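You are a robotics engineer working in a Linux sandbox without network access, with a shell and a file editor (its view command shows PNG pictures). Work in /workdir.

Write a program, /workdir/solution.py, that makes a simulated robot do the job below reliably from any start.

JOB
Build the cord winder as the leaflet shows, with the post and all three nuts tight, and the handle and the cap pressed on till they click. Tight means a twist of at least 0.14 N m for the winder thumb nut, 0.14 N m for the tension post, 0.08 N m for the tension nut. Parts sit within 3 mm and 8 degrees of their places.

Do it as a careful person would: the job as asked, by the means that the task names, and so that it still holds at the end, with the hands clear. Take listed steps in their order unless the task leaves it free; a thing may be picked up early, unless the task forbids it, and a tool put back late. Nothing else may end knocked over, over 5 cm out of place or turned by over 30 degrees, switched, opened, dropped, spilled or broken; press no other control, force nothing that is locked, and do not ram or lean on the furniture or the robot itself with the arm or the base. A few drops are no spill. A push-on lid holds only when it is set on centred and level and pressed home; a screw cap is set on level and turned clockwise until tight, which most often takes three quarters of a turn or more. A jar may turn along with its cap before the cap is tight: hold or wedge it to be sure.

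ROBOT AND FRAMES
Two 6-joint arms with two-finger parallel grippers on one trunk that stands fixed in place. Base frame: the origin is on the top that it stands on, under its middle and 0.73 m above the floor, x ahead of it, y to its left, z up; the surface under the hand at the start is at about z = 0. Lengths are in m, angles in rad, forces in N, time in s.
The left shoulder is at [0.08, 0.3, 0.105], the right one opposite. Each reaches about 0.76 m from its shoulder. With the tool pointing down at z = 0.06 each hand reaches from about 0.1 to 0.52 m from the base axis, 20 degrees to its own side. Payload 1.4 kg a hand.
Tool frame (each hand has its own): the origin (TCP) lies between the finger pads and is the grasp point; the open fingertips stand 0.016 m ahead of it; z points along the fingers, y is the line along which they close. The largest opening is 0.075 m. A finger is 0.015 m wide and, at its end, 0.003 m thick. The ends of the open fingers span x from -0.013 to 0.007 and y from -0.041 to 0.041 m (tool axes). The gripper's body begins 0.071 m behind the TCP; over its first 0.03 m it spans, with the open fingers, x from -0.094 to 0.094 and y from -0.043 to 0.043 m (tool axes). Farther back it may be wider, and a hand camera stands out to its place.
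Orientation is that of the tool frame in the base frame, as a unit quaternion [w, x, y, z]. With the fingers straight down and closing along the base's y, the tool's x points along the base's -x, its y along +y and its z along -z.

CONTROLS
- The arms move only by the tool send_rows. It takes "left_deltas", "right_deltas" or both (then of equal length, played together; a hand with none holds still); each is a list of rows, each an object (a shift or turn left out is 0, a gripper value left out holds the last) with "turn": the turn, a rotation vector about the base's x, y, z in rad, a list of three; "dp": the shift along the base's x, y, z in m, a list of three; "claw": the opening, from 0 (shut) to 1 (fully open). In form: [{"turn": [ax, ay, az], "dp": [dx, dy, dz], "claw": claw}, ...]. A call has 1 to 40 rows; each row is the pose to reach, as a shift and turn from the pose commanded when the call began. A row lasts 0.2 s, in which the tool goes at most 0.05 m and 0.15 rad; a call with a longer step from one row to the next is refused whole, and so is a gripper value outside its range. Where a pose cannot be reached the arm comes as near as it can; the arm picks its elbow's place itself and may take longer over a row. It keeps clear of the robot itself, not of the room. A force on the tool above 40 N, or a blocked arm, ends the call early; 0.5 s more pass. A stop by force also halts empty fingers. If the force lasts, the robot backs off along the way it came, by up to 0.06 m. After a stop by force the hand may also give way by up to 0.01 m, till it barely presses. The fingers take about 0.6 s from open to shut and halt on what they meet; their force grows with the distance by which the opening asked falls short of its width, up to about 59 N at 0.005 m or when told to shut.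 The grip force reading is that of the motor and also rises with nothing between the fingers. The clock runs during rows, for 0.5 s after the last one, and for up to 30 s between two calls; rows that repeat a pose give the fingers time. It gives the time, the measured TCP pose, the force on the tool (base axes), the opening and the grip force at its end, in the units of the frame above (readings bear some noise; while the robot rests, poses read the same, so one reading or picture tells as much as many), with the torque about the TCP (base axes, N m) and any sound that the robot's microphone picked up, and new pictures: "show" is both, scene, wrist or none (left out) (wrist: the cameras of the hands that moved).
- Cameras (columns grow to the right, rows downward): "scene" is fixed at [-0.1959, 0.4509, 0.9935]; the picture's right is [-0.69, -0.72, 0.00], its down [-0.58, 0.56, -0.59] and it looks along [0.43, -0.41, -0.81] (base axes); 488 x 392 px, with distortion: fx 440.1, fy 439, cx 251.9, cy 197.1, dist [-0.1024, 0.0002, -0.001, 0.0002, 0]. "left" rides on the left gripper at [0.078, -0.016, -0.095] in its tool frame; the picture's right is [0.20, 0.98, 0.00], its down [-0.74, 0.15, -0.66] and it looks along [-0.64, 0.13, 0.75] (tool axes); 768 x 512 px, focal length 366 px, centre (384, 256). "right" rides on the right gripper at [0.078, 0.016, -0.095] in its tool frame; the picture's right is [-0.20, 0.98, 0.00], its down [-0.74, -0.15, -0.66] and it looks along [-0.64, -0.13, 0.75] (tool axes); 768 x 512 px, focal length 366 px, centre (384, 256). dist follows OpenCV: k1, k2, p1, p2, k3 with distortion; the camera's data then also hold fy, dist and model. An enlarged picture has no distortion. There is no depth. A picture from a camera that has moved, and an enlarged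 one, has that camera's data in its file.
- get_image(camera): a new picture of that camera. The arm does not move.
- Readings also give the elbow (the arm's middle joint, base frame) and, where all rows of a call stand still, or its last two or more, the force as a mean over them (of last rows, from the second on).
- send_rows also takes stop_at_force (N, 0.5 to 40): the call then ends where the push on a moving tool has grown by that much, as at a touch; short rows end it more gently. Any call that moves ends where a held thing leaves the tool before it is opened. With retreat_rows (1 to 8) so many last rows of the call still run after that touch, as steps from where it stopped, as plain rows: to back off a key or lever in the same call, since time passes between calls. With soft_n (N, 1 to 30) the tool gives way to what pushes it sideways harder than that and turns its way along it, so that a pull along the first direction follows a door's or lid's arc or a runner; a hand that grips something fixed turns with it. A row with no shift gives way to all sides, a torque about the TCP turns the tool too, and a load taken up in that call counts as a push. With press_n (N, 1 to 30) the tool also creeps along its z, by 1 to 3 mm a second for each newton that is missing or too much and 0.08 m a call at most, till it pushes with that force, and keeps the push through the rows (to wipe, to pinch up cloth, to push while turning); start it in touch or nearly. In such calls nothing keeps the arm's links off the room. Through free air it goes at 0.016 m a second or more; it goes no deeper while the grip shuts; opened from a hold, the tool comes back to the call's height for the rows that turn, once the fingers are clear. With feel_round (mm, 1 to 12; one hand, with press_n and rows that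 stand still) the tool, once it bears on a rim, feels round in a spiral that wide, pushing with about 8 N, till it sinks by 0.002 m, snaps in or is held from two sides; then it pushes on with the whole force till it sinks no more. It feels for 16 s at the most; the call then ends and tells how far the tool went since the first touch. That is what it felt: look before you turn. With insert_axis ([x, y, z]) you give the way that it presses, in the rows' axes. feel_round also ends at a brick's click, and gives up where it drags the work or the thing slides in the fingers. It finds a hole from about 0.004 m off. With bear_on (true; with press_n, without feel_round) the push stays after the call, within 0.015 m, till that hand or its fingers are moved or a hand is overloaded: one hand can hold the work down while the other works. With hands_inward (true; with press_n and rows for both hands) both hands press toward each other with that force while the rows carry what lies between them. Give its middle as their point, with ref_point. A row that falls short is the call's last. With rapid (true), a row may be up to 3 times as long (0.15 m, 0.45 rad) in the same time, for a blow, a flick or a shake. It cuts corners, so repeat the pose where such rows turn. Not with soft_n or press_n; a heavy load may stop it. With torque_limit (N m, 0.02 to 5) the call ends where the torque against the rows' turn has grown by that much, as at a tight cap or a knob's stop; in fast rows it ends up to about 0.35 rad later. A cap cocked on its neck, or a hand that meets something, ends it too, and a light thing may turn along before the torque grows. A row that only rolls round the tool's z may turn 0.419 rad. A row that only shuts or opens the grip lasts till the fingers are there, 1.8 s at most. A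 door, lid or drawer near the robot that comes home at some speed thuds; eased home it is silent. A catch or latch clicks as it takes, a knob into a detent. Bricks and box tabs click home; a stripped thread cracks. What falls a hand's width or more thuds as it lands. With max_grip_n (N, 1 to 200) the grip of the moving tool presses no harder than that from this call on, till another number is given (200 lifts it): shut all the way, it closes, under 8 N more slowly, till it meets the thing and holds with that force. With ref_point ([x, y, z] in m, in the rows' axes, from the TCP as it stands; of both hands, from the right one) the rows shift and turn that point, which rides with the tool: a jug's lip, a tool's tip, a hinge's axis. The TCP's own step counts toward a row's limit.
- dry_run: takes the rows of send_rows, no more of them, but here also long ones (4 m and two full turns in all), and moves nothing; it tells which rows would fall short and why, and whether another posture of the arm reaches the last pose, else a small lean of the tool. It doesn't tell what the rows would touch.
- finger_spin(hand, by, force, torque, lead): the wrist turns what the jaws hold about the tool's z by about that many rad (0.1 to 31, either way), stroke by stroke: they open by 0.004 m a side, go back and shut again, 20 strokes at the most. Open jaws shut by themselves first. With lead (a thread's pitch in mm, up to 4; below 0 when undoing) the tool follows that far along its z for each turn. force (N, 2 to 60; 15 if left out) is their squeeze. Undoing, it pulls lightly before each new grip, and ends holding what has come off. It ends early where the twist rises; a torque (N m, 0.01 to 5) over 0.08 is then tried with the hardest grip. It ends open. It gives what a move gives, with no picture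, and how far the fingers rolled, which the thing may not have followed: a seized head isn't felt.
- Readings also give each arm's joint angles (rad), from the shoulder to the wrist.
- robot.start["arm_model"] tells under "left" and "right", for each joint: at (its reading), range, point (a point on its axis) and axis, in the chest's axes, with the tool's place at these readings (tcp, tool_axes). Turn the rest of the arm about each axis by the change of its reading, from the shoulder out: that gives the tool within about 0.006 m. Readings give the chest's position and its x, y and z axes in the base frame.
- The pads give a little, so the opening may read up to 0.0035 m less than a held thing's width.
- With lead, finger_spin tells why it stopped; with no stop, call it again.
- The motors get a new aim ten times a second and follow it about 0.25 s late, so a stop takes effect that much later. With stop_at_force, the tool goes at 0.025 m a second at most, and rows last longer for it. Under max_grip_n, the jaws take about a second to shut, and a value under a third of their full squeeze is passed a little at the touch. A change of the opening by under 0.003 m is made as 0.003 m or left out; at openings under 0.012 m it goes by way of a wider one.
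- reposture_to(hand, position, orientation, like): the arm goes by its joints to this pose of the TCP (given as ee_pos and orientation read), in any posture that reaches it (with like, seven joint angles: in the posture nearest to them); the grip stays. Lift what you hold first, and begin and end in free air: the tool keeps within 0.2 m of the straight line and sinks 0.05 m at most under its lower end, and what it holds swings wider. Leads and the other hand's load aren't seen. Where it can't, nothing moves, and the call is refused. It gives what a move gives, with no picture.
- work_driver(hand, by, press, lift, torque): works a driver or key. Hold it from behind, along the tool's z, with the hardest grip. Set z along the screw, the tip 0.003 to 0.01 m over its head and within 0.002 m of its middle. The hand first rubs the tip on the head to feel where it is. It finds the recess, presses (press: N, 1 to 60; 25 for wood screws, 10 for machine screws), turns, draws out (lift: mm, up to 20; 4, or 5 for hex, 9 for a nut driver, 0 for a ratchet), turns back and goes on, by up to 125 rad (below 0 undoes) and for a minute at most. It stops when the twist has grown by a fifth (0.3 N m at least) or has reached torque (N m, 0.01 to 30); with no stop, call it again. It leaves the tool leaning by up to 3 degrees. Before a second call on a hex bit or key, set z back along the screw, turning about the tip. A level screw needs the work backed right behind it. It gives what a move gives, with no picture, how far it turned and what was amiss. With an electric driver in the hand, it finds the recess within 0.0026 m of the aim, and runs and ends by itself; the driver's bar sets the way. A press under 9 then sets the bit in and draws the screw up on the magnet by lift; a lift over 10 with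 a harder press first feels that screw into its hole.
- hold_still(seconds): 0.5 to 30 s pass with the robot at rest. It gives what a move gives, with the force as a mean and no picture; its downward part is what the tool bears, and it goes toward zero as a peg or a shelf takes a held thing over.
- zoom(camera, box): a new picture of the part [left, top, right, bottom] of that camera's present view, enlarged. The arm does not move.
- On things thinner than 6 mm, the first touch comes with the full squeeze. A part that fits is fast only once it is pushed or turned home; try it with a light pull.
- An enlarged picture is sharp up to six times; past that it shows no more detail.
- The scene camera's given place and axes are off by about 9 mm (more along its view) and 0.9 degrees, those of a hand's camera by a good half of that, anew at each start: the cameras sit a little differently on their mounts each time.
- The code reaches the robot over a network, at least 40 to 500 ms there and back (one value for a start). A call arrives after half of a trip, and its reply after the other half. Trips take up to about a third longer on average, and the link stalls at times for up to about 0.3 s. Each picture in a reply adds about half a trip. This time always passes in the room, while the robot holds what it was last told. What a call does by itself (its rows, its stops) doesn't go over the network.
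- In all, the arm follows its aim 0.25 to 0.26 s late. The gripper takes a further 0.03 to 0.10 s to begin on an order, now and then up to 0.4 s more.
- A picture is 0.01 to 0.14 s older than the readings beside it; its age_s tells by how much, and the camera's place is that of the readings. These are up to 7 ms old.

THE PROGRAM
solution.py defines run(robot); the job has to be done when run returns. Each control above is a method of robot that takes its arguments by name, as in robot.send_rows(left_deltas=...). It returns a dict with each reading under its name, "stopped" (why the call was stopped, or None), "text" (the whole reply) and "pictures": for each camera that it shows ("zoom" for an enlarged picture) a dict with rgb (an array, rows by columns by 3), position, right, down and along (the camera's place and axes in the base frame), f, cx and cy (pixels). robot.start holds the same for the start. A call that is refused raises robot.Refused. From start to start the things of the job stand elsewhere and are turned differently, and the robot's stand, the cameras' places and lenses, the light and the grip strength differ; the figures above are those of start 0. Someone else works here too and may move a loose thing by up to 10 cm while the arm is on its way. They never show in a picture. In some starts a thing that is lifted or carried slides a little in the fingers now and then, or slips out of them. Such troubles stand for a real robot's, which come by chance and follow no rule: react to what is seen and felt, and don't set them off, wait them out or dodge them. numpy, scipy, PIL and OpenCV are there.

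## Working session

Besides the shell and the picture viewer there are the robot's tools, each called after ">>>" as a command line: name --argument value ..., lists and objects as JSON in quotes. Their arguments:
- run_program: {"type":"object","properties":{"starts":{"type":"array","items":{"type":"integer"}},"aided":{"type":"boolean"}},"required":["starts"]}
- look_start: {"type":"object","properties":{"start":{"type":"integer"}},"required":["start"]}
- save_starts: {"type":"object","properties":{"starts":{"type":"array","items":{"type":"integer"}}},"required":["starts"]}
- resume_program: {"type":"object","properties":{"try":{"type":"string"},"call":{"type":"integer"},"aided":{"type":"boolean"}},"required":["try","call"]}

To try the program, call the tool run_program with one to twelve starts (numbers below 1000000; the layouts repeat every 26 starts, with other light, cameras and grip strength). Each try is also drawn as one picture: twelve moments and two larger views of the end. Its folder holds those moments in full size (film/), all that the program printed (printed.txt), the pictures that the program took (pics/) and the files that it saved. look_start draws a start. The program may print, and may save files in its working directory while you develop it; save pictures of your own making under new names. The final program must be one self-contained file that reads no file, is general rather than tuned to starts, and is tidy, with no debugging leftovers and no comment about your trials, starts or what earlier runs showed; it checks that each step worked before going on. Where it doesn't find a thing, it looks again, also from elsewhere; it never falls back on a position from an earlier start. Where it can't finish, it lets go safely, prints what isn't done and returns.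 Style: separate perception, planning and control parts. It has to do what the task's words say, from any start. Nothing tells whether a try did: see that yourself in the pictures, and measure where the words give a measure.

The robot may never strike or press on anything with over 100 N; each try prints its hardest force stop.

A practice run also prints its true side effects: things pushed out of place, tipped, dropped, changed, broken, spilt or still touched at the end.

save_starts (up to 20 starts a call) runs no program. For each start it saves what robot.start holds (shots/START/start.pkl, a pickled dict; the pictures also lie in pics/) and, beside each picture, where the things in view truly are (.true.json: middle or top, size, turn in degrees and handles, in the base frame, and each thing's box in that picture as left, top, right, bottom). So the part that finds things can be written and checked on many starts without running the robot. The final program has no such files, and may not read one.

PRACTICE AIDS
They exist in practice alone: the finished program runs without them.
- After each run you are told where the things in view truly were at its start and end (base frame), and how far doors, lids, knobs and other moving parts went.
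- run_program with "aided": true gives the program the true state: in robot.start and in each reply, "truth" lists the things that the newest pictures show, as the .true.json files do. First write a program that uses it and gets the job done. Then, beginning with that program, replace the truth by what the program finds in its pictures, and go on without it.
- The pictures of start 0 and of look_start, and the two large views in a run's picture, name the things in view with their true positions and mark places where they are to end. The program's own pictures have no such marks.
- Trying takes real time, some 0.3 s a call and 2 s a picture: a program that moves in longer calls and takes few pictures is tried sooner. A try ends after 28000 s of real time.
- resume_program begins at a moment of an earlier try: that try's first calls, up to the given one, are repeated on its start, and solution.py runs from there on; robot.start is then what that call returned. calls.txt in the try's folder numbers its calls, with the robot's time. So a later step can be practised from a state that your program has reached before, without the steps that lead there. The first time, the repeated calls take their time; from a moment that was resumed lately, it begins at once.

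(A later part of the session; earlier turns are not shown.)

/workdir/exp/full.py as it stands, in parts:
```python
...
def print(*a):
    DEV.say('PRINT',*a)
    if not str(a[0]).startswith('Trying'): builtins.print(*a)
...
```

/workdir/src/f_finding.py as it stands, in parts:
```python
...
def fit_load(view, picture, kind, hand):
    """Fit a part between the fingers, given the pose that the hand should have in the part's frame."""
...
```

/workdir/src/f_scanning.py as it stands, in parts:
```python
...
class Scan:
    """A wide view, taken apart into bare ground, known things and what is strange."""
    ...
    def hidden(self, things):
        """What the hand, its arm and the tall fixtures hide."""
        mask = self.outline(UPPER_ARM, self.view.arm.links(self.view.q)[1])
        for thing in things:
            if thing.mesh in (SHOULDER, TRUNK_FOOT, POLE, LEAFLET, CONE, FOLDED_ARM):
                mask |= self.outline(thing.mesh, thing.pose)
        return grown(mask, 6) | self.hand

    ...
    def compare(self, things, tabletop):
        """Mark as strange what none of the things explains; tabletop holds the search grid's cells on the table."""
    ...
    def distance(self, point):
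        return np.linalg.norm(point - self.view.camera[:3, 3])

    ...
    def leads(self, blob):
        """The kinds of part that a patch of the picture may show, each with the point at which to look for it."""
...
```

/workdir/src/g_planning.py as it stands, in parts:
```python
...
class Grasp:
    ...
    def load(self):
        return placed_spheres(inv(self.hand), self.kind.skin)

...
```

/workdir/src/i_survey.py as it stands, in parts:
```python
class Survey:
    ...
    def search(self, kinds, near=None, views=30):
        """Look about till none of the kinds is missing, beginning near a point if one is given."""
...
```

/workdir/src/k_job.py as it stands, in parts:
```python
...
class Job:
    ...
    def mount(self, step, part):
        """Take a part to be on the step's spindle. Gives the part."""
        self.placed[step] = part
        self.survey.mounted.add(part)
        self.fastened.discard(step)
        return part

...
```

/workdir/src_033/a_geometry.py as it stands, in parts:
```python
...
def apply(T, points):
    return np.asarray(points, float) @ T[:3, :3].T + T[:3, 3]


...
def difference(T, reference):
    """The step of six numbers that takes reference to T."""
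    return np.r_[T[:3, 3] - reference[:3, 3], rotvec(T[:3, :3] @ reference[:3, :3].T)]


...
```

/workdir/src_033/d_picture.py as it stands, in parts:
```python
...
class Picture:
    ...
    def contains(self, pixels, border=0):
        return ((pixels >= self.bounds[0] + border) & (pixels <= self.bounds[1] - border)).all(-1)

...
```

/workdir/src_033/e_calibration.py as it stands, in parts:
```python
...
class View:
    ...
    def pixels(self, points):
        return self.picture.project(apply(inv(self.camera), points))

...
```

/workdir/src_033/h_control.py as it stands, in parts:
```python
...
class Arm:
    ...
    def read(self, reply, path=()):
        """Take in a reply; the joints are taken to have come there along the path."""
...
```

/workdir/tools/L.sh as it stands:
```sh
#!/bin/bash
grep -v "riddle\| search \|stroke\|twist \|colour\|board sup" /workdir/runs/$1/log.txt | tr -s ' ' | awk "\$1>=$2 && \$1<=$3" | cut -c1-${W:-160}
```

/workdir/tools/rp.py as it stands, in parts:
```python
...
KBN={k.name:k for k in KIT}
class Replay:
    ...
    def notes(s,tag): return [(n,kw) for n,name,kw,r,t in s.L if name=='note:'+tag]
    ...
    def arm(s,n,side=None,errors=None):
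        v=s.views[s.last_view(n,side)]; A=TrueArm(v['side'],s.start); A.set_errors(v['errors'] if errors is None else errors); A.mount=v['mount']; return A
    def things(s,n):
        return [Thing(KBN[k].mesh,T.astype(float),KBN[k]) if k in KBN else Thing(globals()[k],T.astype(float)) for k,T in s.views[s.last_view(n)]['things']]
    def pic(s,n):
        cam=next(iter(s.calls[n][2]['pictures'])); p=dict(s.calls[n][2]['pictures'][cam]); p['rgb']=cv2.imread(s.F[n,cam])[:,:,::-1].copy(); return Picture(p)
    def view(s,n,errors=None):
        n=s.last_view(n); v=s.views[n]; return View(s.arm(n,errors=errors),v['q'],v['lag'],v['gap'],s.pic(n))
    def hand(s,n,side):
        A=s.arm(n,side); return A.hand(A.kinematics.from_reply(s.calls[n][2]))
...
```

```bash
cd /workdir; grep -h "pull out" runs/036*/log.txt | awk '{print int($4)}' | sort -n | uniq -c | tr '\n' ' '; echo; grep -E "PRINT|weeded" runs/036*/log.txt | tr -s ' '| cut -c10-130 | head -30; n=$(grep "STEP tension spring" runs/036_start215/log.txt | awk '{print $1}'); W=150 tools/L.sh 036_start215 $n 1900 | grep -v "reject\|refit\|touch\|pull out" | head -64
```

```text
      1 -5       1 -1      28 0      34 1      36 2      30 3      12 4      20 5       5 6       2 7       1 8       1 9 
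start215/log.txt: 973 PRINT Trying again, as the right arm was stopped: stopped in row 12 (right hand): the held thing le
start215/log.txt:1059 PRINT Trying again, as the tension spring cannot be found
start215/log.txt:1143 PRINT Trying again, as the tension spring cannot be found
start215/log.txt:1225 PRINT Trying again, as the tension spring cannot be found
start215/log.txt:1313 PRINT Trying again, as the tension spring cannot be found
start215/log.txt:1400 PRINT Trying again, as the tension spring cannot be found
start215/log.txt:1478 PRINT Trying again, as the tension spring cannot be found
start215/log.txt:1566 PRINT Trying again, as the tension spring cannot be found
start215/log.txt:1656 PRINT Trying again, as the tension spring cannot be found
start215/log.txt:1738 PRINT Trying again, as the tension spring cannot be found
start215/log.txt:1823 PRINT Trying again, as the tension spring cannot be found
start224/log.txt: 209 PRINT Trying again, as the crank handle is not where it was
start224/log.txt:1046 PRINT The cord winder is built.
start225/log.txt:1037 PRINT The cord winder is built.
start227/log.txt: 124 weeded tension post [479.7 -96.1 11.5]
start227/log.txt: 124 weeded tension post [ 462.5 -364.9 34. ]
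start227/log.txt: 629 PRINT Trying again, as the fingers did not close on the thumb nut
start227/log.txt:1277 PRINT The cord winder is built.
start229/log.txt:1144 PRINT The cord winder is built.
start230/log.txt:1105 PRINT The cord winder is built.
start231/log.txt:1079 PRINT The cord winder is built.
start251/log.txt:1024 PRINT The cord winder is built.
 898 check sup 0.76 vis 0.94 [ 0.1 -0.4 0. -0.7 0.3 1.4]
 898 STEP tension spring t 1692 cpu 74
 901 inspect tension spring right [ 371.3 -329.4 7. ] 0/z0/0.67/1.00 lead 0.40
 901 plan 2.9 ('right', 0) 
 909 closed gap 8.4 of 9.4 [0.2 1.1 0.9] [ 0. -0.4 0.6]
 913 load sup 0.35 [-3.7 -0.1 4.9 0. 1.8 0.3]
 913 hover lean 2 gap 8.4 [ 0.05 -0.19 0.04 0. 0.04 -0.13] true z 93 (est 88.5) tilt 0 yaw 156
 918 gate 23.6 try 0 droop 0.0 [-0.7 -1. 30. ] [-1.1 -1.1 18.7] [-1.2 -0.7 3.7] true z 83 (est 78.1) tilt 1 yaw 156
 920 load sup 0.34 [-0.23 0.02 0.26 -0.02 0.43 0.04]
 926 check sup 0.23 vis 0.96 [ -0.3 0.1 18.5 0.7 -0. -180. ]
 929 check sup 0.25 vis 0.79 [ 0.5 -0.6 4.6 -0.1 -0.4 119.9]
 932 check sup 0.18 vis 0.65 [ 1.1 1.4 3.9 -0.4 0. 120.3]
 937 found tension spring [464.4 -84.8 4.7] tilt 90 sup 0.54 vis 1.00 [0.78 0.98 0. ] rest
 940 inspect tension spring right [464.4 -84.8 4.7] 90/z-0/0.56/1.00 90/z-0/0.56/0.99 lead 0.29
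 940 plan 14.6 ('right', 90) layover
 949 closed gap 8.7 of 9.4 [ 1.4 0.2 -0.3] [1.3 1.5 2.5]
 953 load sup 0.41 [ 0.1 -0.1 -0.3 -0.5 -1.5 -0. ]
 962 inspect tension spring right [ 337.7 -280.9 4.8] 90/z-0/0.60/1.00 90/z-0/0.60/1.00 90/z-0/0.60/0.92 lead 0.33
 962 plan 9.8 ('right', 135) layover
 971 closed gap 8.4 of 9.4 [-0.22 -0.95 0.69] [ 0. -0.6 1.7]
 973 PRINT Trying again, as the right arm was stopped: stopped in row 12 (right hand): the held thing left the tool; the commanded pose is now the mea
1059 PRINT Trying again, as the tension spring cannot be found
1143 PRINT Trying again, as the tension spring cannot be found
1225 PRINT Trying again, as the tension spring cannot be found
1313 PRINT Trying again, as the tension spring cannot be found
1400 PRINT Trying again, as the tension spring cannot be found
1478 PRINT Trying again, as the tension spring cannot be found
1566 PRINT Trying again, as the tension spring cannot be found
1656 PRINT Trying again, as the tension spring cannot be found
1738 PRINT Trying again, as the tension spring cannot be found
1823 PRINT Trying again, as the tension spring cannot be found
1900 CRASH Traceback (most recent call last):
```

```bash
cd /workdir; awk '$1>973' runs/036_start215/log.txt | tr -s ' ' | grep -E "riddle|reject" | grep -E "\[ ?1[4-7][0-9]\.[0-9]? +-4[4-8]" | head; awk '$1>973' runs/036_start215/log.txt | grep -c riddle; cat > /tmp/s215.py <<'E'
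exec(open('/workdir/tools/rp.py').read())
R=Replay('036_start215'); P=np.array([0.160,-0.463,0.005]); tiles=[]; cnt=0
for n in sorted(R.views):
    if n<973 or n>1230: continue
    if not any(t['name']=='tension spring' for t in R.calls[n][2].get('truth',[])): continue
    v=R.view(n); px=v.pixels(P); s=Scan(v); th=R.things(n)
    x,y=np.clip(px,40,[727,471]).astype(int); u,w=np.clip(px,0,[767,511]).astype(int)
    s.compare(th,np.ones(SEARCH_GRID.shape,bool))
    print(n,px,'dist %.2f'%s.distance(P),'hidden',s.hidden(th)[w,u],'strange',s.strange[y-20:y+20,x-20:x+20].sum(), [k.name for k in s.leads(s.strange&(np.hypot(*(np.indices(s.hand.shape)-np.array([w,u])[:,None,None]))<25))])
    tiles.append(cv2.resize(v.picture.rgb[y-40:y+40,x-40:x+40],(200,200)))
    if len(tiles)==6: break
if tiles: cv2.imwrite('/tmp/s215.png',np.hstack(tiles)[:,:,::-1])
E
python /tmp/s215.py
```

```text
1085 reject tension spring [ 149.7 -463.8 4.7] tilt 90 sup 0.43 vis 1.00 [0.86 0.11 0.57] rest
1085 riddle [ 158.5 -454.6 8.5] ['spring'] 30
1138 riddle [ 161.6 -452.3 7.3] ['spring'] 96
1138 riddle [ 177.8 -468.2 7.3] ['spring'] 47
1349 reject tension spring [ 151.2 -461.1 7.7] tilt 7 sup 0.39 vis 1.00 [0.86 0.12 0.56] rest
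1349 riddle [ 159.1 -454.6 8.5] ['spring'] 39
1418 reject tension spring [ 149.8 -464. 4.8] tilt 90 sup 0.39 vis 1.00 [0.92 0.12 0.57] rest
1418 riddle [ 159.1 -454.1 8.5] ['spring'] 37
1586 reject tension spring [ 148.7 -463.9 4.8] tilt 90 sup 0.42 vis 1.00 [0.93 0.08 0.6 ] rest
1586 reject tension spring [ 151.6 -459.8 10.4] tilt 8 sup 0.41 vis 1.00 [0.93 0.07 0.6 ] lean
169
982 [-71627.6 -50718.7] dist 0.24 hidden False strange 0 []
984 [-30653.8 -67714.6] dist 0.21 hidden False strange 0 []
986 [802.4 152.2] dist 0.38 hidden False strange 0 []
988 [115794. -61462.] dist 0.40 hidden False strange 0 []
991 [354.8 419.3] dist 0.34 hidden True strange 0 []
993 [359.3 438.2] dist 0.44 hidden True strange 0 []
```

```bash
cd /workdir; cat > /tmp/s215.py <<'E'
exec(open('/workdir/tools/rp.py').read())
R=Replay('036_start215'); P=np.array([0.150,-0.463,0.005]); tiles=[]; cnt=0
for n in sorted(R.views):
    if n<973 or n>1420: continue
    v=R.view(n); px=v.pixels(P)
    if not v.picture.contains(px,10) or apply(inv(v.camera),P)[2]<0: continue
    s=Scan(v); th=R.things(n)
    x,y=np.clip(px,60,[707,451]).astype(int); u,w=np.clip(px,0,[767,511]).astype(int)
    if s.hand[w,u]: continue
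    s.compare(th,np.ones(SEARCH_GRID.shape,bool))
    print(n,px,'dist %.2f'%s.distance(P),'hidden',s.hidden(th)[w,u],'strange',s.strange[y-20:y+20,x-20:x+20].sum())
    if len(tiles)<6:
        o=v.picture.rgb.copy(); o[s.table]=(0.6*o[s.table]+[0,80,0]).astype(np.uint8); o[s.strange]=(0.6*o[s.strange]+[100,0,0]).astype(np.uint8)
        tiles.append(np.vstack([cv2.resize(i[y-60:y+60,x-60:x+60],(200,200)) for i in(v.picture.rgb,o)]))
z=R.pic(913).rgb; z=cv2.resize(z,(600,400))
cv2.imwrite('/tmp/s215.png',np.vstack([np.hstack(tiles+[tiles[0]*0]*(6-len(tiles))),np.hstack([z,cv2.resize(R.pic(1085).rgb,(600,400))])])[:,:,::-1])
E
python /tmp/s215.py
```

```text
996 [722.8  98.1] dist 0.35 hidden False strange 573
1002 [666.6 228.7] dist 0.37 hidden False strange 1056
1011 [583.5 246.9] dist 0.25 hidden False strange 999
1030 [186.9 368.9] dist 0.58 hidden False strange 1600
1081 [401.9 434.7] dist 0.27 hidden False strange 546
1084 [697.7 187.9] dist 0.31 hidden False strange 1172
1087 [377.1  92.6] dist 0.19 hidden False strange 1088
1119 [593.1 244.4] dist 0.25 hidden False strange 919
1131 [277.1 225.2] dist 0.29 hidden False strange 1011
1133 [244.7 239.5] dist 0.32 hidden False strange 1113
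1137 [ 43.4 182.8] dist 0.37 hidden False strange 725
1149 [371.5  88.8] dist 0.19 hidden False strange 1173
1165 [402.7 432.8] dist 0.27 hidden False strange 588
1168 [697.4 189.3] dist 0.31 hidden False strange 1149
1195 [587.8 244.9] dist 0.25 hidden False strange 900
1233 [191.5 255.4] dist 0.34 hidden False strange 1588
1246 [369.5 172.4] dist 0.23 hidden False strange 1112
1248 [408.1 434.8] dist 0.27 hidden False strange 480
1251 [700.1 187. ] dist 0.31 hidden False strange 1188
1290 [212.  374.1] dist 0.51 hidden False strange 1236
1309 [170.9  40.2] dist 0.31 hidden False strange 1055
1311 [225.1 231. ] dist 0.35 hidden True strange 0
1313 [588.9 244.9] dist 0.25 hidden False strange 1008
1340 [400.9 433.7] dist 0.27 hidden False strange 535
1348 [696.6 189.4] dist 0.31 hidden False strange 1182
1354 [370.1 101.8] dist 0.20 hidden False strange 1192
1396 [713.2 209.2] dist 0.68 hidden True strange 0
1417 [697.9 191. ] dist 0.31 hidden False strange 1167
1420 [376.  91.] dist 0.19 hidden False strange 1214
```

View /tmp/s215.png

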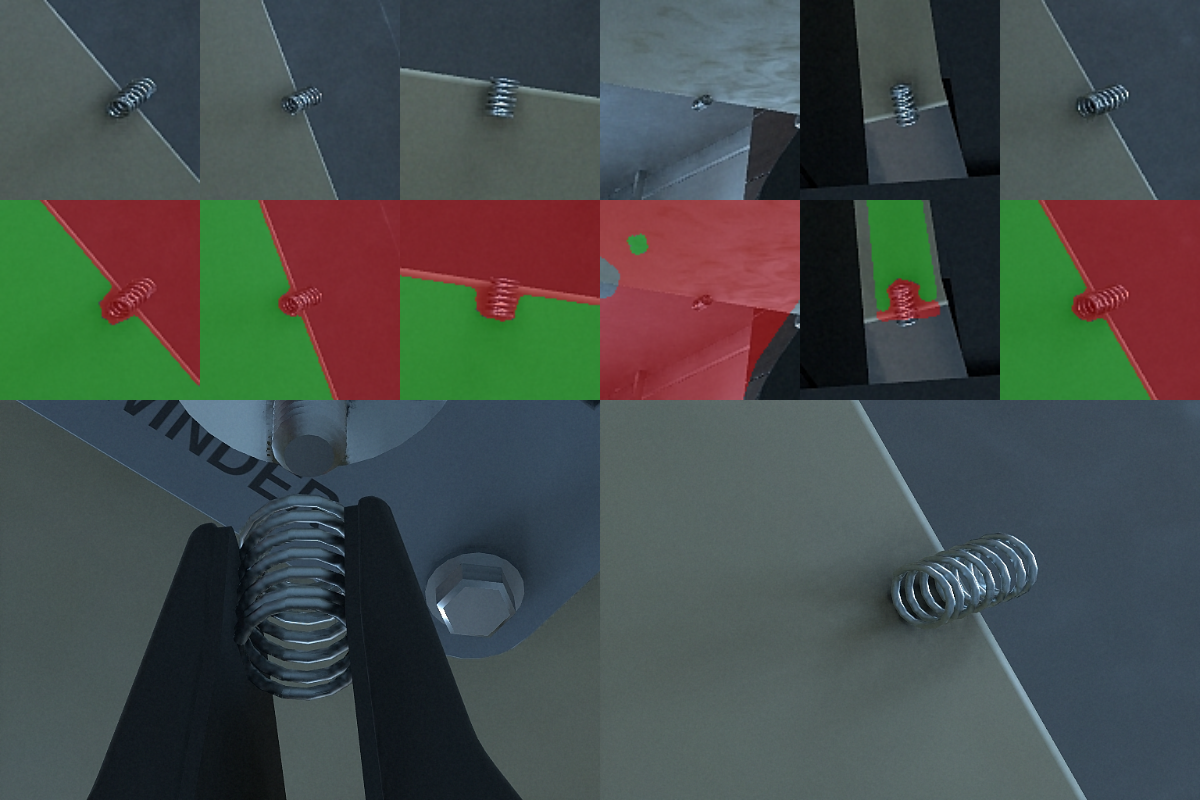

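```bash
cd /workdir; cat > /tmp/ld.py <<'E'
import os,re,numpy as np
np.set_printoptions(suppress=True,precision=1,linewidth=200)
N=0
for run in sorted(os.listdir('/workdir/runs')):
    p='/workdir/runs/'+run+'/log.txt'
    if not run[:3].isdigit() or int(run[:3])<22 or not os.path.exists(p): continue
    first=False
    for l in open(p):
        if ' STEP ' in l: step=l.split('STEP')[1].split(' t ')[0]
        if 'closed gap' in l: first=True
        if ' load sup' in l: load=l
        if ' hover ' in l and first and 'true z' in l:
            first=False; N+=1
            v=np.array(re.findall(r'\[(.*?)\]',load)[0].split(),float); m=re.search(r'true z (\S+) \(est (\S+)\)',l)
            e=float(m[1])-float(m[2])
            if np.linalg.norm(v[:3])>4.2 and 'guide' not in step or 'spring' in step and abs(e)>1.9: print(run,load.split()[0],step,load.split()[3],v,'lean',l.split()[3],'err %.1f'%e)
print(N)
E
python /tmp/ld.py
```

```text
025_start100 556  reel core 0.63 [-1.2 -0.3  4.3  0.2 -0.2  0.3] lean 8 err 1.1
025_start91 258  crank handle 0.37 [-3.5 -0.1  9.2 -0.3  2.1  0. ] lean 38 err -4.3
025_start92 190  idler gear 0.61 [ 0.7 -0.1  6.1 -0.2  1.1 -0.6] lean 25 err -0.6
025_start96 493  reel core 0.67 [ 2.1  0.2 -6.2  1.8  3.9  3.5] lean 36 err -0.1
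026_start111 165  idler gear 0.62 [-0.5 -0.   5.1  0.1  0.2  1.2] lean 0 err -0.2
026_start111 595  thumb nut on the reel 0.71 [-2.5 -0.1  4.   0.5 -2.1  0.3] lean 58 err -0.2
026_start114 557  drive flange 0.52 [-2.  -0.1  4.3 -0.4  0.4 -0.3] lean 38 err 0.4
026_start117 252  crank handle 0.50 [-5.7 -0.3 10.8 -0.9  1.4  0.9] lean 39 err -1.3
027_start134 641  top flange 0.87 [-2.8 -0.2  4.1  0.2 -0.  -0.4] lean 24 err -0.6
033_start207 590  thumb nut on the reel 0.63 [ 0.2 -0.   5.3  0.5 -0.8 -1.5] lean 17 err -0.3
034_start191 424  drive flange 0.76 [ 3.3 -0.1  3.4  2.5  0.2 -5.7] lean 24 err 0.1
034_start194 327  crank handle 0.52 [-1.3  0.   4.1 -0.3 -0.2  0.6] lean 50 err -0.6
035_start212 730  tension post 0.65 [-0.8 -0.1  4.3  1.5  0.4 -1.5] lean 52 err 0.2
035_start221 180  idler gear 0.67 [-0.7 -0.   5.  -0.   0.4 -0.8] lean 0 err 0.6
035_start221 285  crank handle 0.47 [-4.2 -0.3  9.5 -0.6  2.   0.5] lean 39 err -0.5
035_start231 159  idler gear 0.75 [ 2.6  0.1  3.3  0.1 -0.3 -0.3] lean 31 err -0.4
036_start215 913  tension spring 0.35 [-3.7 -0.1  4.9  0.   1.8  0.3] lean 2 err 4.5
036_start225 478  drive flange 0.58 [-2.6  0.1  3.6 -0.8  1.3 -0.7] lean 43 err -0.8
036_start229 931  tension spring 0.27 [ 0.4 -0.2 -0.9  0.1 -0.1  0.1] lean 8 err -1.9
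1173
```

```bash
cd /workdir; cat > /tmp/ld2.py <<'E'
exec(open('/workdir/tools/rp.py').read())
import os
orig=fit_closely; rec=[]
def fit_closely(*a): 
    f=orig(*a); rec.append(f); return f
def show(R,n,kw):
    rec.clear(); v=R.view(n,kw['errors']); k=KBN[kw['kind']]; f=fit_load(v,R.pic(n),k,kw['hand'])
    d=lambda f:difference(v.arm.mount@f.pose,inv(kw['hand']))*np.r_[[1e3]*3,[57.3]*3]
    return f is not rec[0],' | '.join('%.2f %s'%(g.support,d(g)[[0,2,4]]) for g in rec)
for run,n in [('036_start215',913),('025_start100',556),('025_start91',258),('025_start96',493),('026_start111',595),('026_start117',252),('035_start221',285),('036_start225',478),('026_start114',557)]:
    R=Replay(run); kw=dict(R.notes('load'))[n]; print(run,kw['kind'],*show(R,n,kw))
for run in sorted(os.listdir('/workdir/runs')):
    if run[:3] not in('033','034','035','036'): continue
    R=Replay(run)
    for n,kw in R.notes('load'):
        if kw['kind']=='tension spring':
            ch,t=show(R,n,kw)
            if ch or rec[0].support<0.27: print(run,n,ch,t)
E
python /tmp/ld2.py
```

```text
036_start215 tension spring True 0.27 [ 0.3  0.  -0.7] | 0.35 [-3.7  4.9  1.8] | 0.26 [ -5.8   3.4 -16.5]
025_start100 reel core True 0.52 [0.1 0.6 0.2] | 0.63 [-1.2  4.3 -0.2] | 0.64 [-1.2  3.9 -1.6]
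025_start91 crank handle True 0.24 [ 0.7  0.3 -0.9] | 0.37 [-3.5  9.2  2.1] | 0.42 [-5.2  6.9 -2.5]
025_start96 reel core True 0.56 [ 1.5 -5.5  4. ] | 0.67 [ 2.1 -6.2  3.9] | 0.51 [ 1.9 -9.3 14.7]
026_start111 thumb nut True 0.60 [-2.   3.1 -2.5] | 0.71 [-2.5  4.  -2.1] | 0.58 [-1.2  0.3 -9.4]
026_start117 crank handle True 0.21 [ 0.   0.3 -1.1] | 0.50 [-5.7 10.8  1.4] | 0.49 [-6.4  7.6 -2.7]
035_start221 crank handle True 0.24 [-0.4  0.7 -1.1] | 0.47 [-4.2  9.5  2. ] | 0.48 [-4.7  5.8 -2.2]
036_start225 drive flange True 0.48 [-0.3 -0.   1.4] | 0.58 [-2.6  3.6  1.3] | 0.28 [ 0.2  2.3 -5.4]
026_start114 drive flange True 0.36 [0.  0.5 1.1] | 0.52 [-2.   4.3  0.4] | 0.28 [-2.2  1.  20.6]
033_start192 440 False 0.18 [-0.4  0.2 -0.2] | 0.21 [-4.  -0.4  1. ] | 0.22 [ -3.    2.7 -17.7]
033_start192 945 False 0.26 [ 0.1 -0.1 -0.9] | 0.27 [ 2.4 -1.9  1.1] | 0.23 [ -0.4   3.1 -14.9]
033_start192 950 False 0.25 [ 0.1 -0.  -1.1] | 0.21 [4.9 4.2 0.9] | 0.24 [ 7.1 -0.5 10.6]
033_start198 901 False 0.21 [-0.1 -0.1 -1. ] | 0.20 [4.7 6.4 0. ] | 0.26 [  0.9   4.5 -24.5]
033_start198 906 True 0.20 [ 0.1 -0.4 -0.8] | 0.23 [-3.1  5.3  0.6] | 0.36 [  0.2  -1.3 -21.6]
033_start198 910 False 0.27 [-0.1 -0.  -1.3] | 0.16 [ 0.8  5.6 -0.6] | 0.32 [-4.5  6.6 -8.1]
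033_start198 918 False 0.24 [0.5 0.4 0.8] | 0.17 [ 0.6  5.9 -0.4] | 0.32 [-4.6  6.7 -7.2]
033_start198 931 False 0.24 [-0.1  0.1 -0.4] | 0.22 [1.3 5.3 1.5] | 0.22 [ 0.5  4.4 -4.6]
033_start201 943 False 0.23 [ 0.2 -0.3  0.1] | 0.24 [ 1.  -1.4  0.2] | 0.22 [ -2.    3.7 -24. ]
033_start203 847 False 0.19 [-0.2 -0.3 -0.8] | 0.15 [ 5.6  4.9 -0.1] | 0.30 [  0.7   4.6 -25.5]
033_start203 856 False 0.21 [0.2 0.4 1.5] | 0.24 [-1.1  2.4 -0.9] | 0.23 [ -3.8   4.3 -19. ]
033_start74 900 True 0.26 [-0.3 -0.7 -0.2] | 0.35 [ 1.9 -1.1  0.3] | 0.32 [ 1.7  1.  -1.6]
034_start182 872 False 0.25 [-0.1  0.1 -0.4] | 0.24 [1.8 1.8 0.3] | 0.20 [ -2.8   5.  -25.5]
034_start183 795 True 0.21 [ 0.6 -0.1  1.6] | 0.33 [-1.7  1.1 -0.7] | 0.31 [-2.9  2.3  7.6]
034_start184 124 False 0.21 [-0.1  0.1  0. ] | 0.26 [-3.4  2.2 -1.3] | 0.16 [ -8.8  -2.2 -27.4]
034_start185 865 False 0.25 [-0.1  0.   0.6] | 0.31 [-2.2  4.2  0. ] | 0.12 [ 0.3  4.1 -4.9]
034_start185 872 True 0.27 [0.  0.2 0.2] | 0.32 [-2.2  4.4 -0.3] | 0.39 [ -3.    3.9 -20.1]
034_start189 968 False 0.23 [-0.  -0.2 -0.5] | 0.26 [ 2.4 -2.9 -0.6] | 0.22 [ 7.6  1.8 21.1]
034_start190 967 False 0.26 [ 0.   0.2 -1.1] | 0.28 [-4.3  6.5 -0.9] | 0.32 [ -5.8   0.9 -15.8]
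034_start190 975 True 0.28 [-0.  -0.1 -0.6] | 0.26 [-2.6  3.7 -0. ] | 0.36 [ -4.7   2.  -26.7]
034_start191 866 False 0.26 [-0.  -0.  -0.7] | 0.27 [ 0.2 -0.3 -0.7] | 0.27 [ -8.1   3.7 -27.1]
034_start193 919 False 0.24 [-0.2  0.7  0.7] | 0.20 [ 0.1  2.1 -0.3] | 0.21 [ -5.3   5.2 -26.6]
034_start193 928 False 0.20 [-0.1  0.2  0.6] | 0.17 [-0.8  3.2 -0.2] | 0.24 [ -3.1   4.2 -16.4]
034_start194 957 False 0.24 [-0.1  0.1  1.5] | 0.27 [-1.   1.6  1.3] | 0.21 [-1.   1.6 -4.8]
034_start194 963 False 0.19 [-0.1 -0.   1.3] | 0.23 [-1.3  1.7  1. ] | 0.22 [-3.9 -0.7  5.4]
035_start220 1007 False 0.27 [0.1 0.4 1.8] | 0.26 [ 0.5  2.3 -0.7] | 0.28 [ -0.1   1.5 -16.8]
035_start220 1013 False 0.26 [0.4 0.2 2.3] | 0.22 [ 1.9 -1.1 -0.1] | 0.23 [ -2.6   4.  -19.6]
035_start221 906 False 0.26 [-0.1  0.3 -1.5] | 0.25 [-5.   2.1 -0.3] | 0.23 [-4.6  2.5  5.2]
035_start226 865 True 0.28 [ 0.2 -0.1 -0.7] | 0.41 [-0.2 -1.9 -0.7] | 0.25 [-5.1  6.  -6.4]
035_start232 933 False 0.25 [0.5 0.4 1.3] | 0.20 [6.1 3.7 0.6] | 0.30 [ -3.2   2.5 -23.8]
035_start232 939 True 0.21 [-0.4 -0.5 -2.1] | 0.20 [2.1 0.3 0.6] | 0.37 [ -3.4   3.1 -24.3]
035_start232 943 False 0.21 [ 0.2 -0.1  0.6] | 0.14 [1.8 4.4 1.7] | 0.23 [ 3.8  3.6 -5. ]
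035_start232 949 False 0.25 [ 0.2 -0.2  0.6] | 0.19 [-0.5  6.  -0.1] | 0.28 [ 9.9 -0.5 10.4]
036_start215 913 True 0.27 [ 0.3  0.  -0.7] | 0.35 [-3.7  4.9  1.8] | 0.26 [ -5.8   3.4 -16.5]
036_start224 885 False 0.26 [0.1 0.  0.5] | 0.22 [-6.  -0.3 -0.3] | 0.33 [-0.1  3.5  9.1]
036_start227 1120 True 0.23 [ 0.5 -0.6  0. ] | 0.22 [6.9 3.2 0.5] | 0.39 [ -2.5   2.7 -25.6]
036_start229 940 True 0.25 [ 0.1 -0.3 -0. ] | 0.21 [5.2 5.7 0.4] | 0.42 [ -1.7   1.8 -21.6]
036_start230 940 False 0.23 [ 0.2 -0.3 -0.2] | 0.26 [ 2.2 -0.9  0.9] | 0.31 [ -8.2   4.7 -29.3]
036_start251 879 True 0.26 [-0.4 -0.3 -0.4] | 0.37 [-0.2  1.6 -0.4] | 0.27 [-1.2  0.3 -5.3]
036_start251 885 False 0.26 [ 0.1 -0.3 -0.2] | 0.25 [ 0.9 -1.3  0.1] | 0.26 [ -0.7   2.1 -21.7]
```

```bash
cd /workdir && ls && cp -r src src_036 && wc -l src/*.py && grep -n "def fit_load" -A75 src/f_finding.py
```

```text
exp
final_021.py
final_027.py
final_028.py
pics
runs
shots
solution.py
src
src_021
src_028
src_033
start0
tools
v
   261 src/a_geometry.py
   193 src/b_mesh.py
   208 src/c_models.py
   214 src/d_picture.py
   206 src/e_calibration.py
   364 src/f_finding.py
   215 src/f_scanning.py
   543 src/g_planning.py
   232 src/h_control.py
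   176 src/i_rig.py
   232 src/i_survey.py
   309 src/j_skills.py
   410 src/k_job.py
  3563 total
345:def fit_load(view, picture, kind, hand):
346-    """Fit a part between the fingers, given the pose that the hand should have in the part's frame."""
347-    to_camera = inv(view.arm.mount)
348-
349-    def fit_near(prior, shift, turn):
350-        hinge = carry(prior[:3, 3] - apply(to_camera, Grasp.PAD))
351-        spread = hinge @ in_axes(to_camera[:3, :3], spread_of([shift, 0.3 * MM, shift], [0.5 * DEG, turn, 0.5 * DEG])) @ hinge.T
352-        spread += in_axes(prior[:3, :3], spread_of(0, [0, 0, 6 * DEG * (kind is not GUIDE or max(abs(hand[:2, 1])) < 0.98)]))
353-        return fit_closely(picture, kind.mesh, prior, prior, spread, view.hand_parts)
354-
355-    fit = fit_near(to_camera @ inv(hand), 1.2 * MM, 2 * DEG)
356-    window = picture.around(kind.mesh, apply(fit.pose, kind.mesh.centre), 14 * MM, kind.mesh.pitches[0])
357-    pixels = max(4, int(1.8 * MM / kind.mesh.pitches[0]))
358-    for turns in ([0], [-24, -16, -8, 8, 16, 24]):
359-        slips = [to_camera @ shifted(turned(inv(hand), turn * DEG * EY, Grasp.PAD), [x * MM, 0, z * MM])
360-                 for turn, x, z in lattice(turns, [-4, 0, 4], [0, 4])]
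361-        _, T = max((slide(window, kind.mesh, T, pixels, view.hand_parts, 100) for T in slips), key=lambda item: item[0])
362-        slipped = fit_near(to_camera @ inv(Grasp.centred(inv(view.arm.mount @ T))), 3 * MM, (5 if any(turns) else 2) * DEG)
363-        fit = slipped if slipped.support > max(fit.support + 0.08, 0.32) else fit
364-    return fit
```

```bash
cd /workdir && cat src/f_scanning.py; ls /tmp/*.py | head -100; cat /tmp/ld2.py; cat /tmp/s215.py
```

```text
# ======================================================================================
# Perception: what lies on the table
# ======================================================================================

def grown(mask, pixels):
    """A mask widened by some pixels, or narrowed if they are fewer than none."""
    disc = cv2.getStructuringElement(cv2.MORPH_ELLIPSE, (2 * abs(int(pixels)) + 1,) * 2)
    return (cv2.dilate if pixels > 0 else cv2.erode)(mask.astype(np.uint8), disc) > 0


def tones_against_table(view):
    """A view's tones less those of the table; the grey fingers tell what the table looks like in this light."""
    tones = view.picture.tones()
    fingers = grown(view.picture.paint(np.zeros(tones.shape[:2], np.uint8), *view.hand_parts[0]), -4)
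    table, samples = np.median(tones[fingers], axis=0) + np.float32([0.74, 0.12, 0.28]), tones[::6, ::6].reshape(-1, 3)
    for reach in (0.1, 0.06):
        near = samples[np.linalg.norm((samples - table) * [0.2, 1, 1], axis=1) < reach]
        table = np.median(near, axis=0) if len(near) > 200 else table
    return tones - table


def even_ground(tones, region, tone, leeway):
    """Where in a region the tones are those of a ground that changes only slowly about a tone."""
    def near(reference, reach):
        away = tones - reference
        return region & (np.hypot(away[..., 1], away[..., 2]) < reach * leeway) & (away[..., 0] > -0.7) & (away[..., 0] < 0.6)

    weights = near(tone, 1.4).astype(np.float32)[..., None]
    sums = cv2.blur(np.concatenate([tones * weights, weights], -1), (81, 81))
    return near((sums[..., :3] + 0.02 * tone) / (sums[..., 3:] + 0.02), 1.0)


@functools.lru_cache(2)
def face_and_features(mesh):
    """The top face of the plate or the board, and what stands on it."""
    slab, *features = mesh.solids
    return Mesh(np.concatenate([slab[2:] - [0, 0, 0.1], slab[2:]])[[1, 0, 2, 3]]), Mesh(*features, *[LETTERING] * (mesh is PLATE))


class Scan:
    """A wide view, taken apart into bare ground, known things and what is strange."""

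    def __init__(self, view):
        self.view, self.tones = view, tones_against_table(view)
        self.hand = view.hand_mask(view.picture, 7)
        slopes = sum(cv2.Sobel(self.tones, cv2.CV_32F, *order, scale=1 / 8) ** 2 for order in ((1, 0), (0, 1))).sum(-1)
        self.sharp = slopes > 0.035 ** 2 + 12 * np.median(slopes[::4, ::4])
        self.table = grown(grown(even_ground(self.tones, ~self.hand, np.zeros(3, np.float32), 0.07) & ~self.sharp, -3), 3)
        self.known = self.strange = self.blind = np.zeros_like(self.hand)
        self.colours = {}

    def outline(self, mesh, T):
        return self.view.picture.paint(np.zeros(self.hand.shape, np.uint8), mesh, inv(self.view.camera) @ T) > 0

    def coloured(self, kind):
        """Where the picture has the colour of a kind of part."""
        if kind.tone.tobytes() not in self.colours:
            hues, hue = self.tones[..., 1:], kind.tone[1:]
            away = hues - np.clip(hues @ hue / (hue @ hue), 1, 1.3)[..., None] * hue
            alike = np.hypot(away[..., 0], away[..., 1]) < 0.09 + 0.3 * np.linalg.norm(hue)
            self.colours[kind.tone.tobytes()] = alike & (np.abs(self.tones[..., 0] - kind.tone[0]) < 0.6) & ~self.table
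        return self.colours[kind.tone.tobytes()]

    def scale(self, point):
        """Pixels to a metre at a point."""
        return self.view.picture.f / max(apply(inv(self.view.camera), point)[2], 0.05)

    def explain_fixture(self, fixture):
        """Note where the plate or the board shows bare, and where its own edges blind the scan to parts of its hue."""
        margin = 2 + 2.5 * MM * self.scale(fixture.middle)
        face, features = (self.outline(mesh, fixture.pose) for mesh in face_and_features(fixture.mesh))
        inside = grown(face, -margin) & ~grown(features, margin) & ~self.hand
        edges = grown(self.outline(fixture.mesh, fixture.pose), margin) & ~inside
        if inside.sum() >= 200:
            tone = np.median(self.tones[inside], axis=0)
            hues, hue = self.tones[..., 1:], tone[1:]
            away = hues - np.clip(hues @ hue / (hue @ hue), 0, 1)[..., None] * hue
            edges &= np.hypot(away[..., 0], away[..., 1]) < 0.13
            self.known = self.known | even_ground(self.tones, inside, tone, 0.1) & ~self.sharp
        self.known, self.blind = self.known | edges, self.blind | edges

    def hidden(self, things):
        """What the hand, its arm and the tall fixtures hide."""
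        mask = self.outline(UPPER_ARM, self.view.arm.links(self.view.q)[1])
        for thing in things:
            if thing.mesh in (SHOULDER, TRUNK_FOOT, POLE, LEAFLET, CONE, FOLDED_ARM):
                mask |= self.outline(thing.mesh, thing.pose)
        return grown(mask, 6) | self.hand

    def explain(self, part):
        """Strike a part off what is strange."""
        self.known = self.known | grown(self.outline(part.mesh, part.pose), 3 + 3.5 * MM * self.scale(part.middle))
        self.strange = self.strange & ~self.known

    def compare(self, things, tabletop):
        """Mark as strange what none of the things explains; tabletop holds the search grid's cells on the table."""
        for thing in things:
            if thing.kind:
                self.explain(thing)
            elif thing.mesh in (PLATE, BOARD):
                self.explain_fixture(thing)
        ground = self.view.on_level(np.indices(self.hand.shape[::-1]).T, 5 * MM)
        strange = tabletop[SEARCH_GRID.index(ground)] & ~self.table & ~self.hidden(things) & ~self.known
        self.strange = grown(grown(grown(strange, 2), -4), 2)

    def plain(self, part, things):
        """Where a part is not hidden by the hand or by another thing."""
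        covers = [self.outline(mesh, self.view.camera @ T) for mesh, T in hiding(self.view, things, part.middle, part.mesh.size)
                  if mesh not in (PLATE, BOARD) and np.linalg.norm(apply(T, mesh.centre)) < self.distance(part.middle) + 20 * MM]
        return ~self.hand & ~np.any(covers, axis=0)

    def distance(self, point):
        return np.linalg.norm(point - self.view.camera[:3, 3])

    def lacks(self, part, things):
        """Whether the place of a part is in plain view and has nothing of its colour."""
        if self.distance(part.middle) > 0.5 or not self.view.picture.contains(self.view.pixels(part.middle), 25):
            return False
        place = grown(self.outline(part.mesh, part.pose), 6 * MM * self.scale(part.middle))
        plain = place & self.plain(part, things) & ~self.hidden(things)
        return plain.sum() > 0.8 * place.sum() and (plain & self.coloured(part.kind)).sum() < 0.03 * place.sum()

    def has_colour(self, part, things):
        """Whether what can be seen of a fitted part has its colour."""
        inside = self.outline(part.mesh, part.pose) & self.plain(part, [thing for thing in things if thing.middle[2] > part.middle[2]])
        DEV.say('  colour', inside.sum(), self.coloured(part.kind)[inside].mean() if inside.any() else 0)  #DEV
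        return inside.any() and self.coloured(part.kind)[inside].mean() > 0.25

    def leads(self, blob):
        """The kinds of part that a patch of the picture may show, each with the point at which to look for it."""
        found = {}
        for kind in dict.fromkeys(KIT):
            piece = (blob & self.coloured(kind)).astype(np.float32)
            left, top, width, height = cv2.boundingRect(piece.astype(np.uint8))
            scale = self.scale(self.view.on_level([left + width / 2, top + height / 2], 10 * MM))
            if piece.sum() > (0.12 * kind.mesh.size ** 2 + 10e-6) * scale ** 2 and max(width, height) < 0.17 * scale:
                pixel = cv2.minMaxLoc(cv2.stackBlur(piece, (2 * int(1.3 * kind.mesh.size * scale) + 1,) * 2))[3]
                found[kind] = self.view.on_level(pixel, 5 * MM + kind.mesh.centre[2] / 2)
        return found

    def bears_out(self, part, support):
        """Whether a fitted part fills a patch of its own colour that ends at its outline and is strange enough."""
        inside, scale = self.outline(part.mesh, part.pose) & ~self.hand, self.scale(part.middle)
        around = grown(inside, 4 + 5 * MM * scale) & ~grown(inside, 2 + 1.5 * MM * scale)
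        coloured = self.coloured(part.kind)
        if not inside.any():
            return False
        DEV.share = np.array([coloured[inside].mean(), self.strange[inside].mean(), (coloured & ~self.known)[around].mean()])  #DEV
        needed = (0.15 if support > 0.5 else 0.3) if part.kind in (HANDLE, CORE, POST) else 0.55
        needed = max(needed * (1 - self.blind[inside].mean()), 0.15)
        filled = coloured[inside].mean() > (0.1 if support > 0.7 else 0.4)
        return filled and self.strange[inside].mean() > needed and (coloured & ~self.known)[around].mean() < 0.3


def blobs_of(mask):
    """The connected patches of a mask, the largest first."""
    count, labels, stats, _ = cv2.connectedComponentsWithStats(mask.astype(np.uint8))
    return [labels == i for i in sorted(range(1, count), key=lambda i: -stats[i, cv2.CC_STAT_AREA])[:30]]


def tabletop_of(bare):
    """The cells of the search grid that lie on the table, from those that were seen bare."""
    patches = blobs_of(grown(grown(bare, -2), 2))
    cells = np.argwhere(np.any([patch for patch in patches if patch.sum() > 0.2 * patches[0].sum()], axis=0))
    hull = cv2.convexHull(cells[:, ::-1].astype(np.int32))
    return grown(cv2.fillConvexPoly(np.zeros(bare.shape, np.uint8), hull, 1), -2)


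def possible_cones(stand, bare, tabletop):
    """The foremost places beside the leaflet at which cones of cord may stand, as the table was not seen bare there."""
    covered = (ndimage.distance_transform_edt(~bare) * SEARCH_GRID.pitch > 27 * MM) & grown(tabletop, 30)
    cones = []
    for x in np.r_[-625:-264:25, 265:720:25]:
        points = apply(stand, lattice([0], np.arange(-15, 110, 5), x + np.array([0, -5, 5, -10, 10]))[:, ::-1] * MM)
        cones += [upright(*point[:2]) for point in points[covered[SEARCH_GRID.index(points)]][:1]]
    return cones


def likely_parts(view, picture, leads, things, guesses):
    """The parts of the leads' kinds that fit an enlarged picture, and their supports, the likeliest first."""
    fits = [(fit, kind) for kind, point in leads.items()
            for fit in search_part(view, picture, kind, point, 9 * MM + 0.4 * kind.mesh.size, things, guesses)[:1]
            if fit.support > kind.clarity + 0.05 * (guesses is leaning_guesses) and fit.visible > 0.7]
    fits.sort(key=lambda item: -item[0].evidence)
    fits = [(fit, kind) for fit, kind in fits if fit.support > fits[0][0].support - 0.1]
    DEV.fits = {kind: fit for fit, kind in fits}  #DEV
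    return [(Thing(kind.mesh, view.camera @ fit.pose, kind), fit.support) for fit, kind in fits]


class Poll:
    """How a part lies, as several views tell it."""

    def __init__(self, kind):
        self.kind, self.votes = kind, []

    def alike(self, a, b):
        agreement = a[:3, 2] @ b[:3, 2]
        return (abs(agreement) if self.kind.reversible else agreement) > 0.95 and (self.kind is not CRANK or a[:3, 0] @ b[:3, 0] > 0.95)

    def add(self, view, fits, weight):
        fresh = []
        for fit in fits:
            T = view.camera @ fit.pose
            if fit.support > 0.33 and not any(self.alike(T, other) for other, _ in fresh):
                fresh.append((T, weight * (fit.support - 0.27) * max(fit.evidence, 0) / max(fits[0].evidence, 1e-9)))
        self.votes += fresh

    def result(self):
        """The likeliest pose, and by how much it leads."""
        totals = [sum(weight for other, weight in self.votes if self.alike(T, other)) + 1e-3 * own for T, own in self.votes]
        best = self.votes[int(np.argmax(totals))][0]
        rivals = [total for (T, _), total in zip(self.votes, totals) if not self.alike(T, best)]
        return best @ self.kind.flip if self.kind.reversible and best[2, 2] < 0 else best, max(totals) - max(rivals, default=0.0)
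/tmp/a.py
/tmp/c190.py
/tmp/c190b.py
/tmp/c190c.py
/tmp/cn.py
/tmp/cs.py
/tmp/d1.py
/tmp/d2.py
/tmp/d3.py
/tmp/d4.py
/tmp/d5.py
/tmp/d6.py
/tmp/d7.py
/tmp/d8.py
/tmp/d9.py
/tmp/e.py
/tmp/e1.py
/tmp/e2.py
/tmp/e3.py
/tmp/e4.py
/tmp/e5.py
/tmp/e6.py
/tmp/e7.py
/tmp/final.py
/tmp/final0.py
/tmp/fix1.py
/tmp/fix2.py
/tmp/fix3.py
/tmp/fix4.py
/tmp/fix5.py
/tmp/fix6.py
/tmp/fix7.py
/tmp/fix8.py
/tmp/fix9.py
/tmp/h1.py
/tmp/ld.py
/tmp/ld2.py
/tmp/p1.py
/tmp/p2.py
/tmp/rj.py
/tmp/s1.py
/tmp/s2.py
/tmp/s215.py
/tmp/s225.py
/tmp/s231.py
/tmp/s231b.py
/tmp/s231c.py
/tmp/s231d.py
/tmp/s231e.py
/tmp/s231f.py
/tmp/s231g.py
/tmp/s3.py
/tmp/s4.py
/tmp/s5.py
/tmp/s6.py
/tmp/short.py
/tmp/t.py
exec(open('/workdir/tools/rp.py').read())
import os
orig=fit_closely; rec=[]
def fit_closely(*a): 
    f=orig(*a); rec.append(f); return f
def show(R,n,kw):
    rec.clear(); v=R.view(n,kw['errors']); k=KBN[kw['kind']]; f=fit_load(v,R.pic(n),k,kw['hand'])
    d=lambda f:difference(v.arm.mount@f.pose,inv(kw['hand']))*np.r_[[1e3]*3,[57.3]*3]
    return f is not rec[0],' | '.join('%.2f %s'%(g.support,d(g)[[0,2,4]]) for g in rec)
for run,n in [('036_start215',913),('025_start100',556),('025_start91',258),('025_start96',493),('026_start111',595),('026_start117',252),('035_start221',285),('036_start225',478),('026_start114',557)]:
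    R=Replay(run); kw=dict(R.notes('load'))[n]; print(run,kw['kind'],*show(R,n,kw))
for run in sorted(os.listdir('/workdir/runs')):
    if run[:3] not in('033','034','035','036'): continue
    R=Replay(run)
    for n,kw in R.notes('load'):
        if kw['kind']=='tension spring':
            ch,t=show(R,n,kw)
            if ch or rec[0].support<0.27: print(run,n,ch,t)
exec(open('/workdir/tools/rp.py').read())
R=Replay('036_start215'); P=np.array([0.150,-0.463,0.005]); tiles=[]; cnt=0
for n in sorted(R.views):
    if n<973 or n>1420: continue
    v=R.view(n); px=v.pixels(P)
    if not v.picture.contains(px,10) or apply(inv(v.camera),P)[2]<0: continue
    s=Scan(v); th=R.things(n)
    x,y=np.clip(px,60,[707,451]).astype(int); u,w=np.clip(px,0,[767,511]).astype(int)
    if s.hand[w,u]: continue
    s.compare(th,np.ones(SEARCH_GRID.shape,bool))
    print(n,px,'dist %.2f'%s.distance(P),'hidden',s.hidden(th)[w,u],'strange',s.strange[y-20:y+20,x-20:x+20].sum())
    if len(tiles)<6:
        o=v.picture.rgb.copy(); o[s.table]=(0.6*o[s.table]+[0,80,0]).astype(np.uint8); o[s.strange]=(0.6*o[s.strange]+[100,0,0]).astype(np.uint8)
        tiles.append(np.vstack([cv2.resize(i[y-60:y+60,x-60:x+60],(200,200)) for i in(v.picture.rgb,o)]))
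z=R.pic(913).rgb; z=cv2.resize(z,(600,400))
cv2.imwrite('/tmp/s215.png',np.vstack([np.hstack(tiles+[tiles[0]*0]*(6-len(tiles))),np.hstack([z,cv2.resize(R.pic(1085).rgb,(600,400))])])[:,:,::-1])
```

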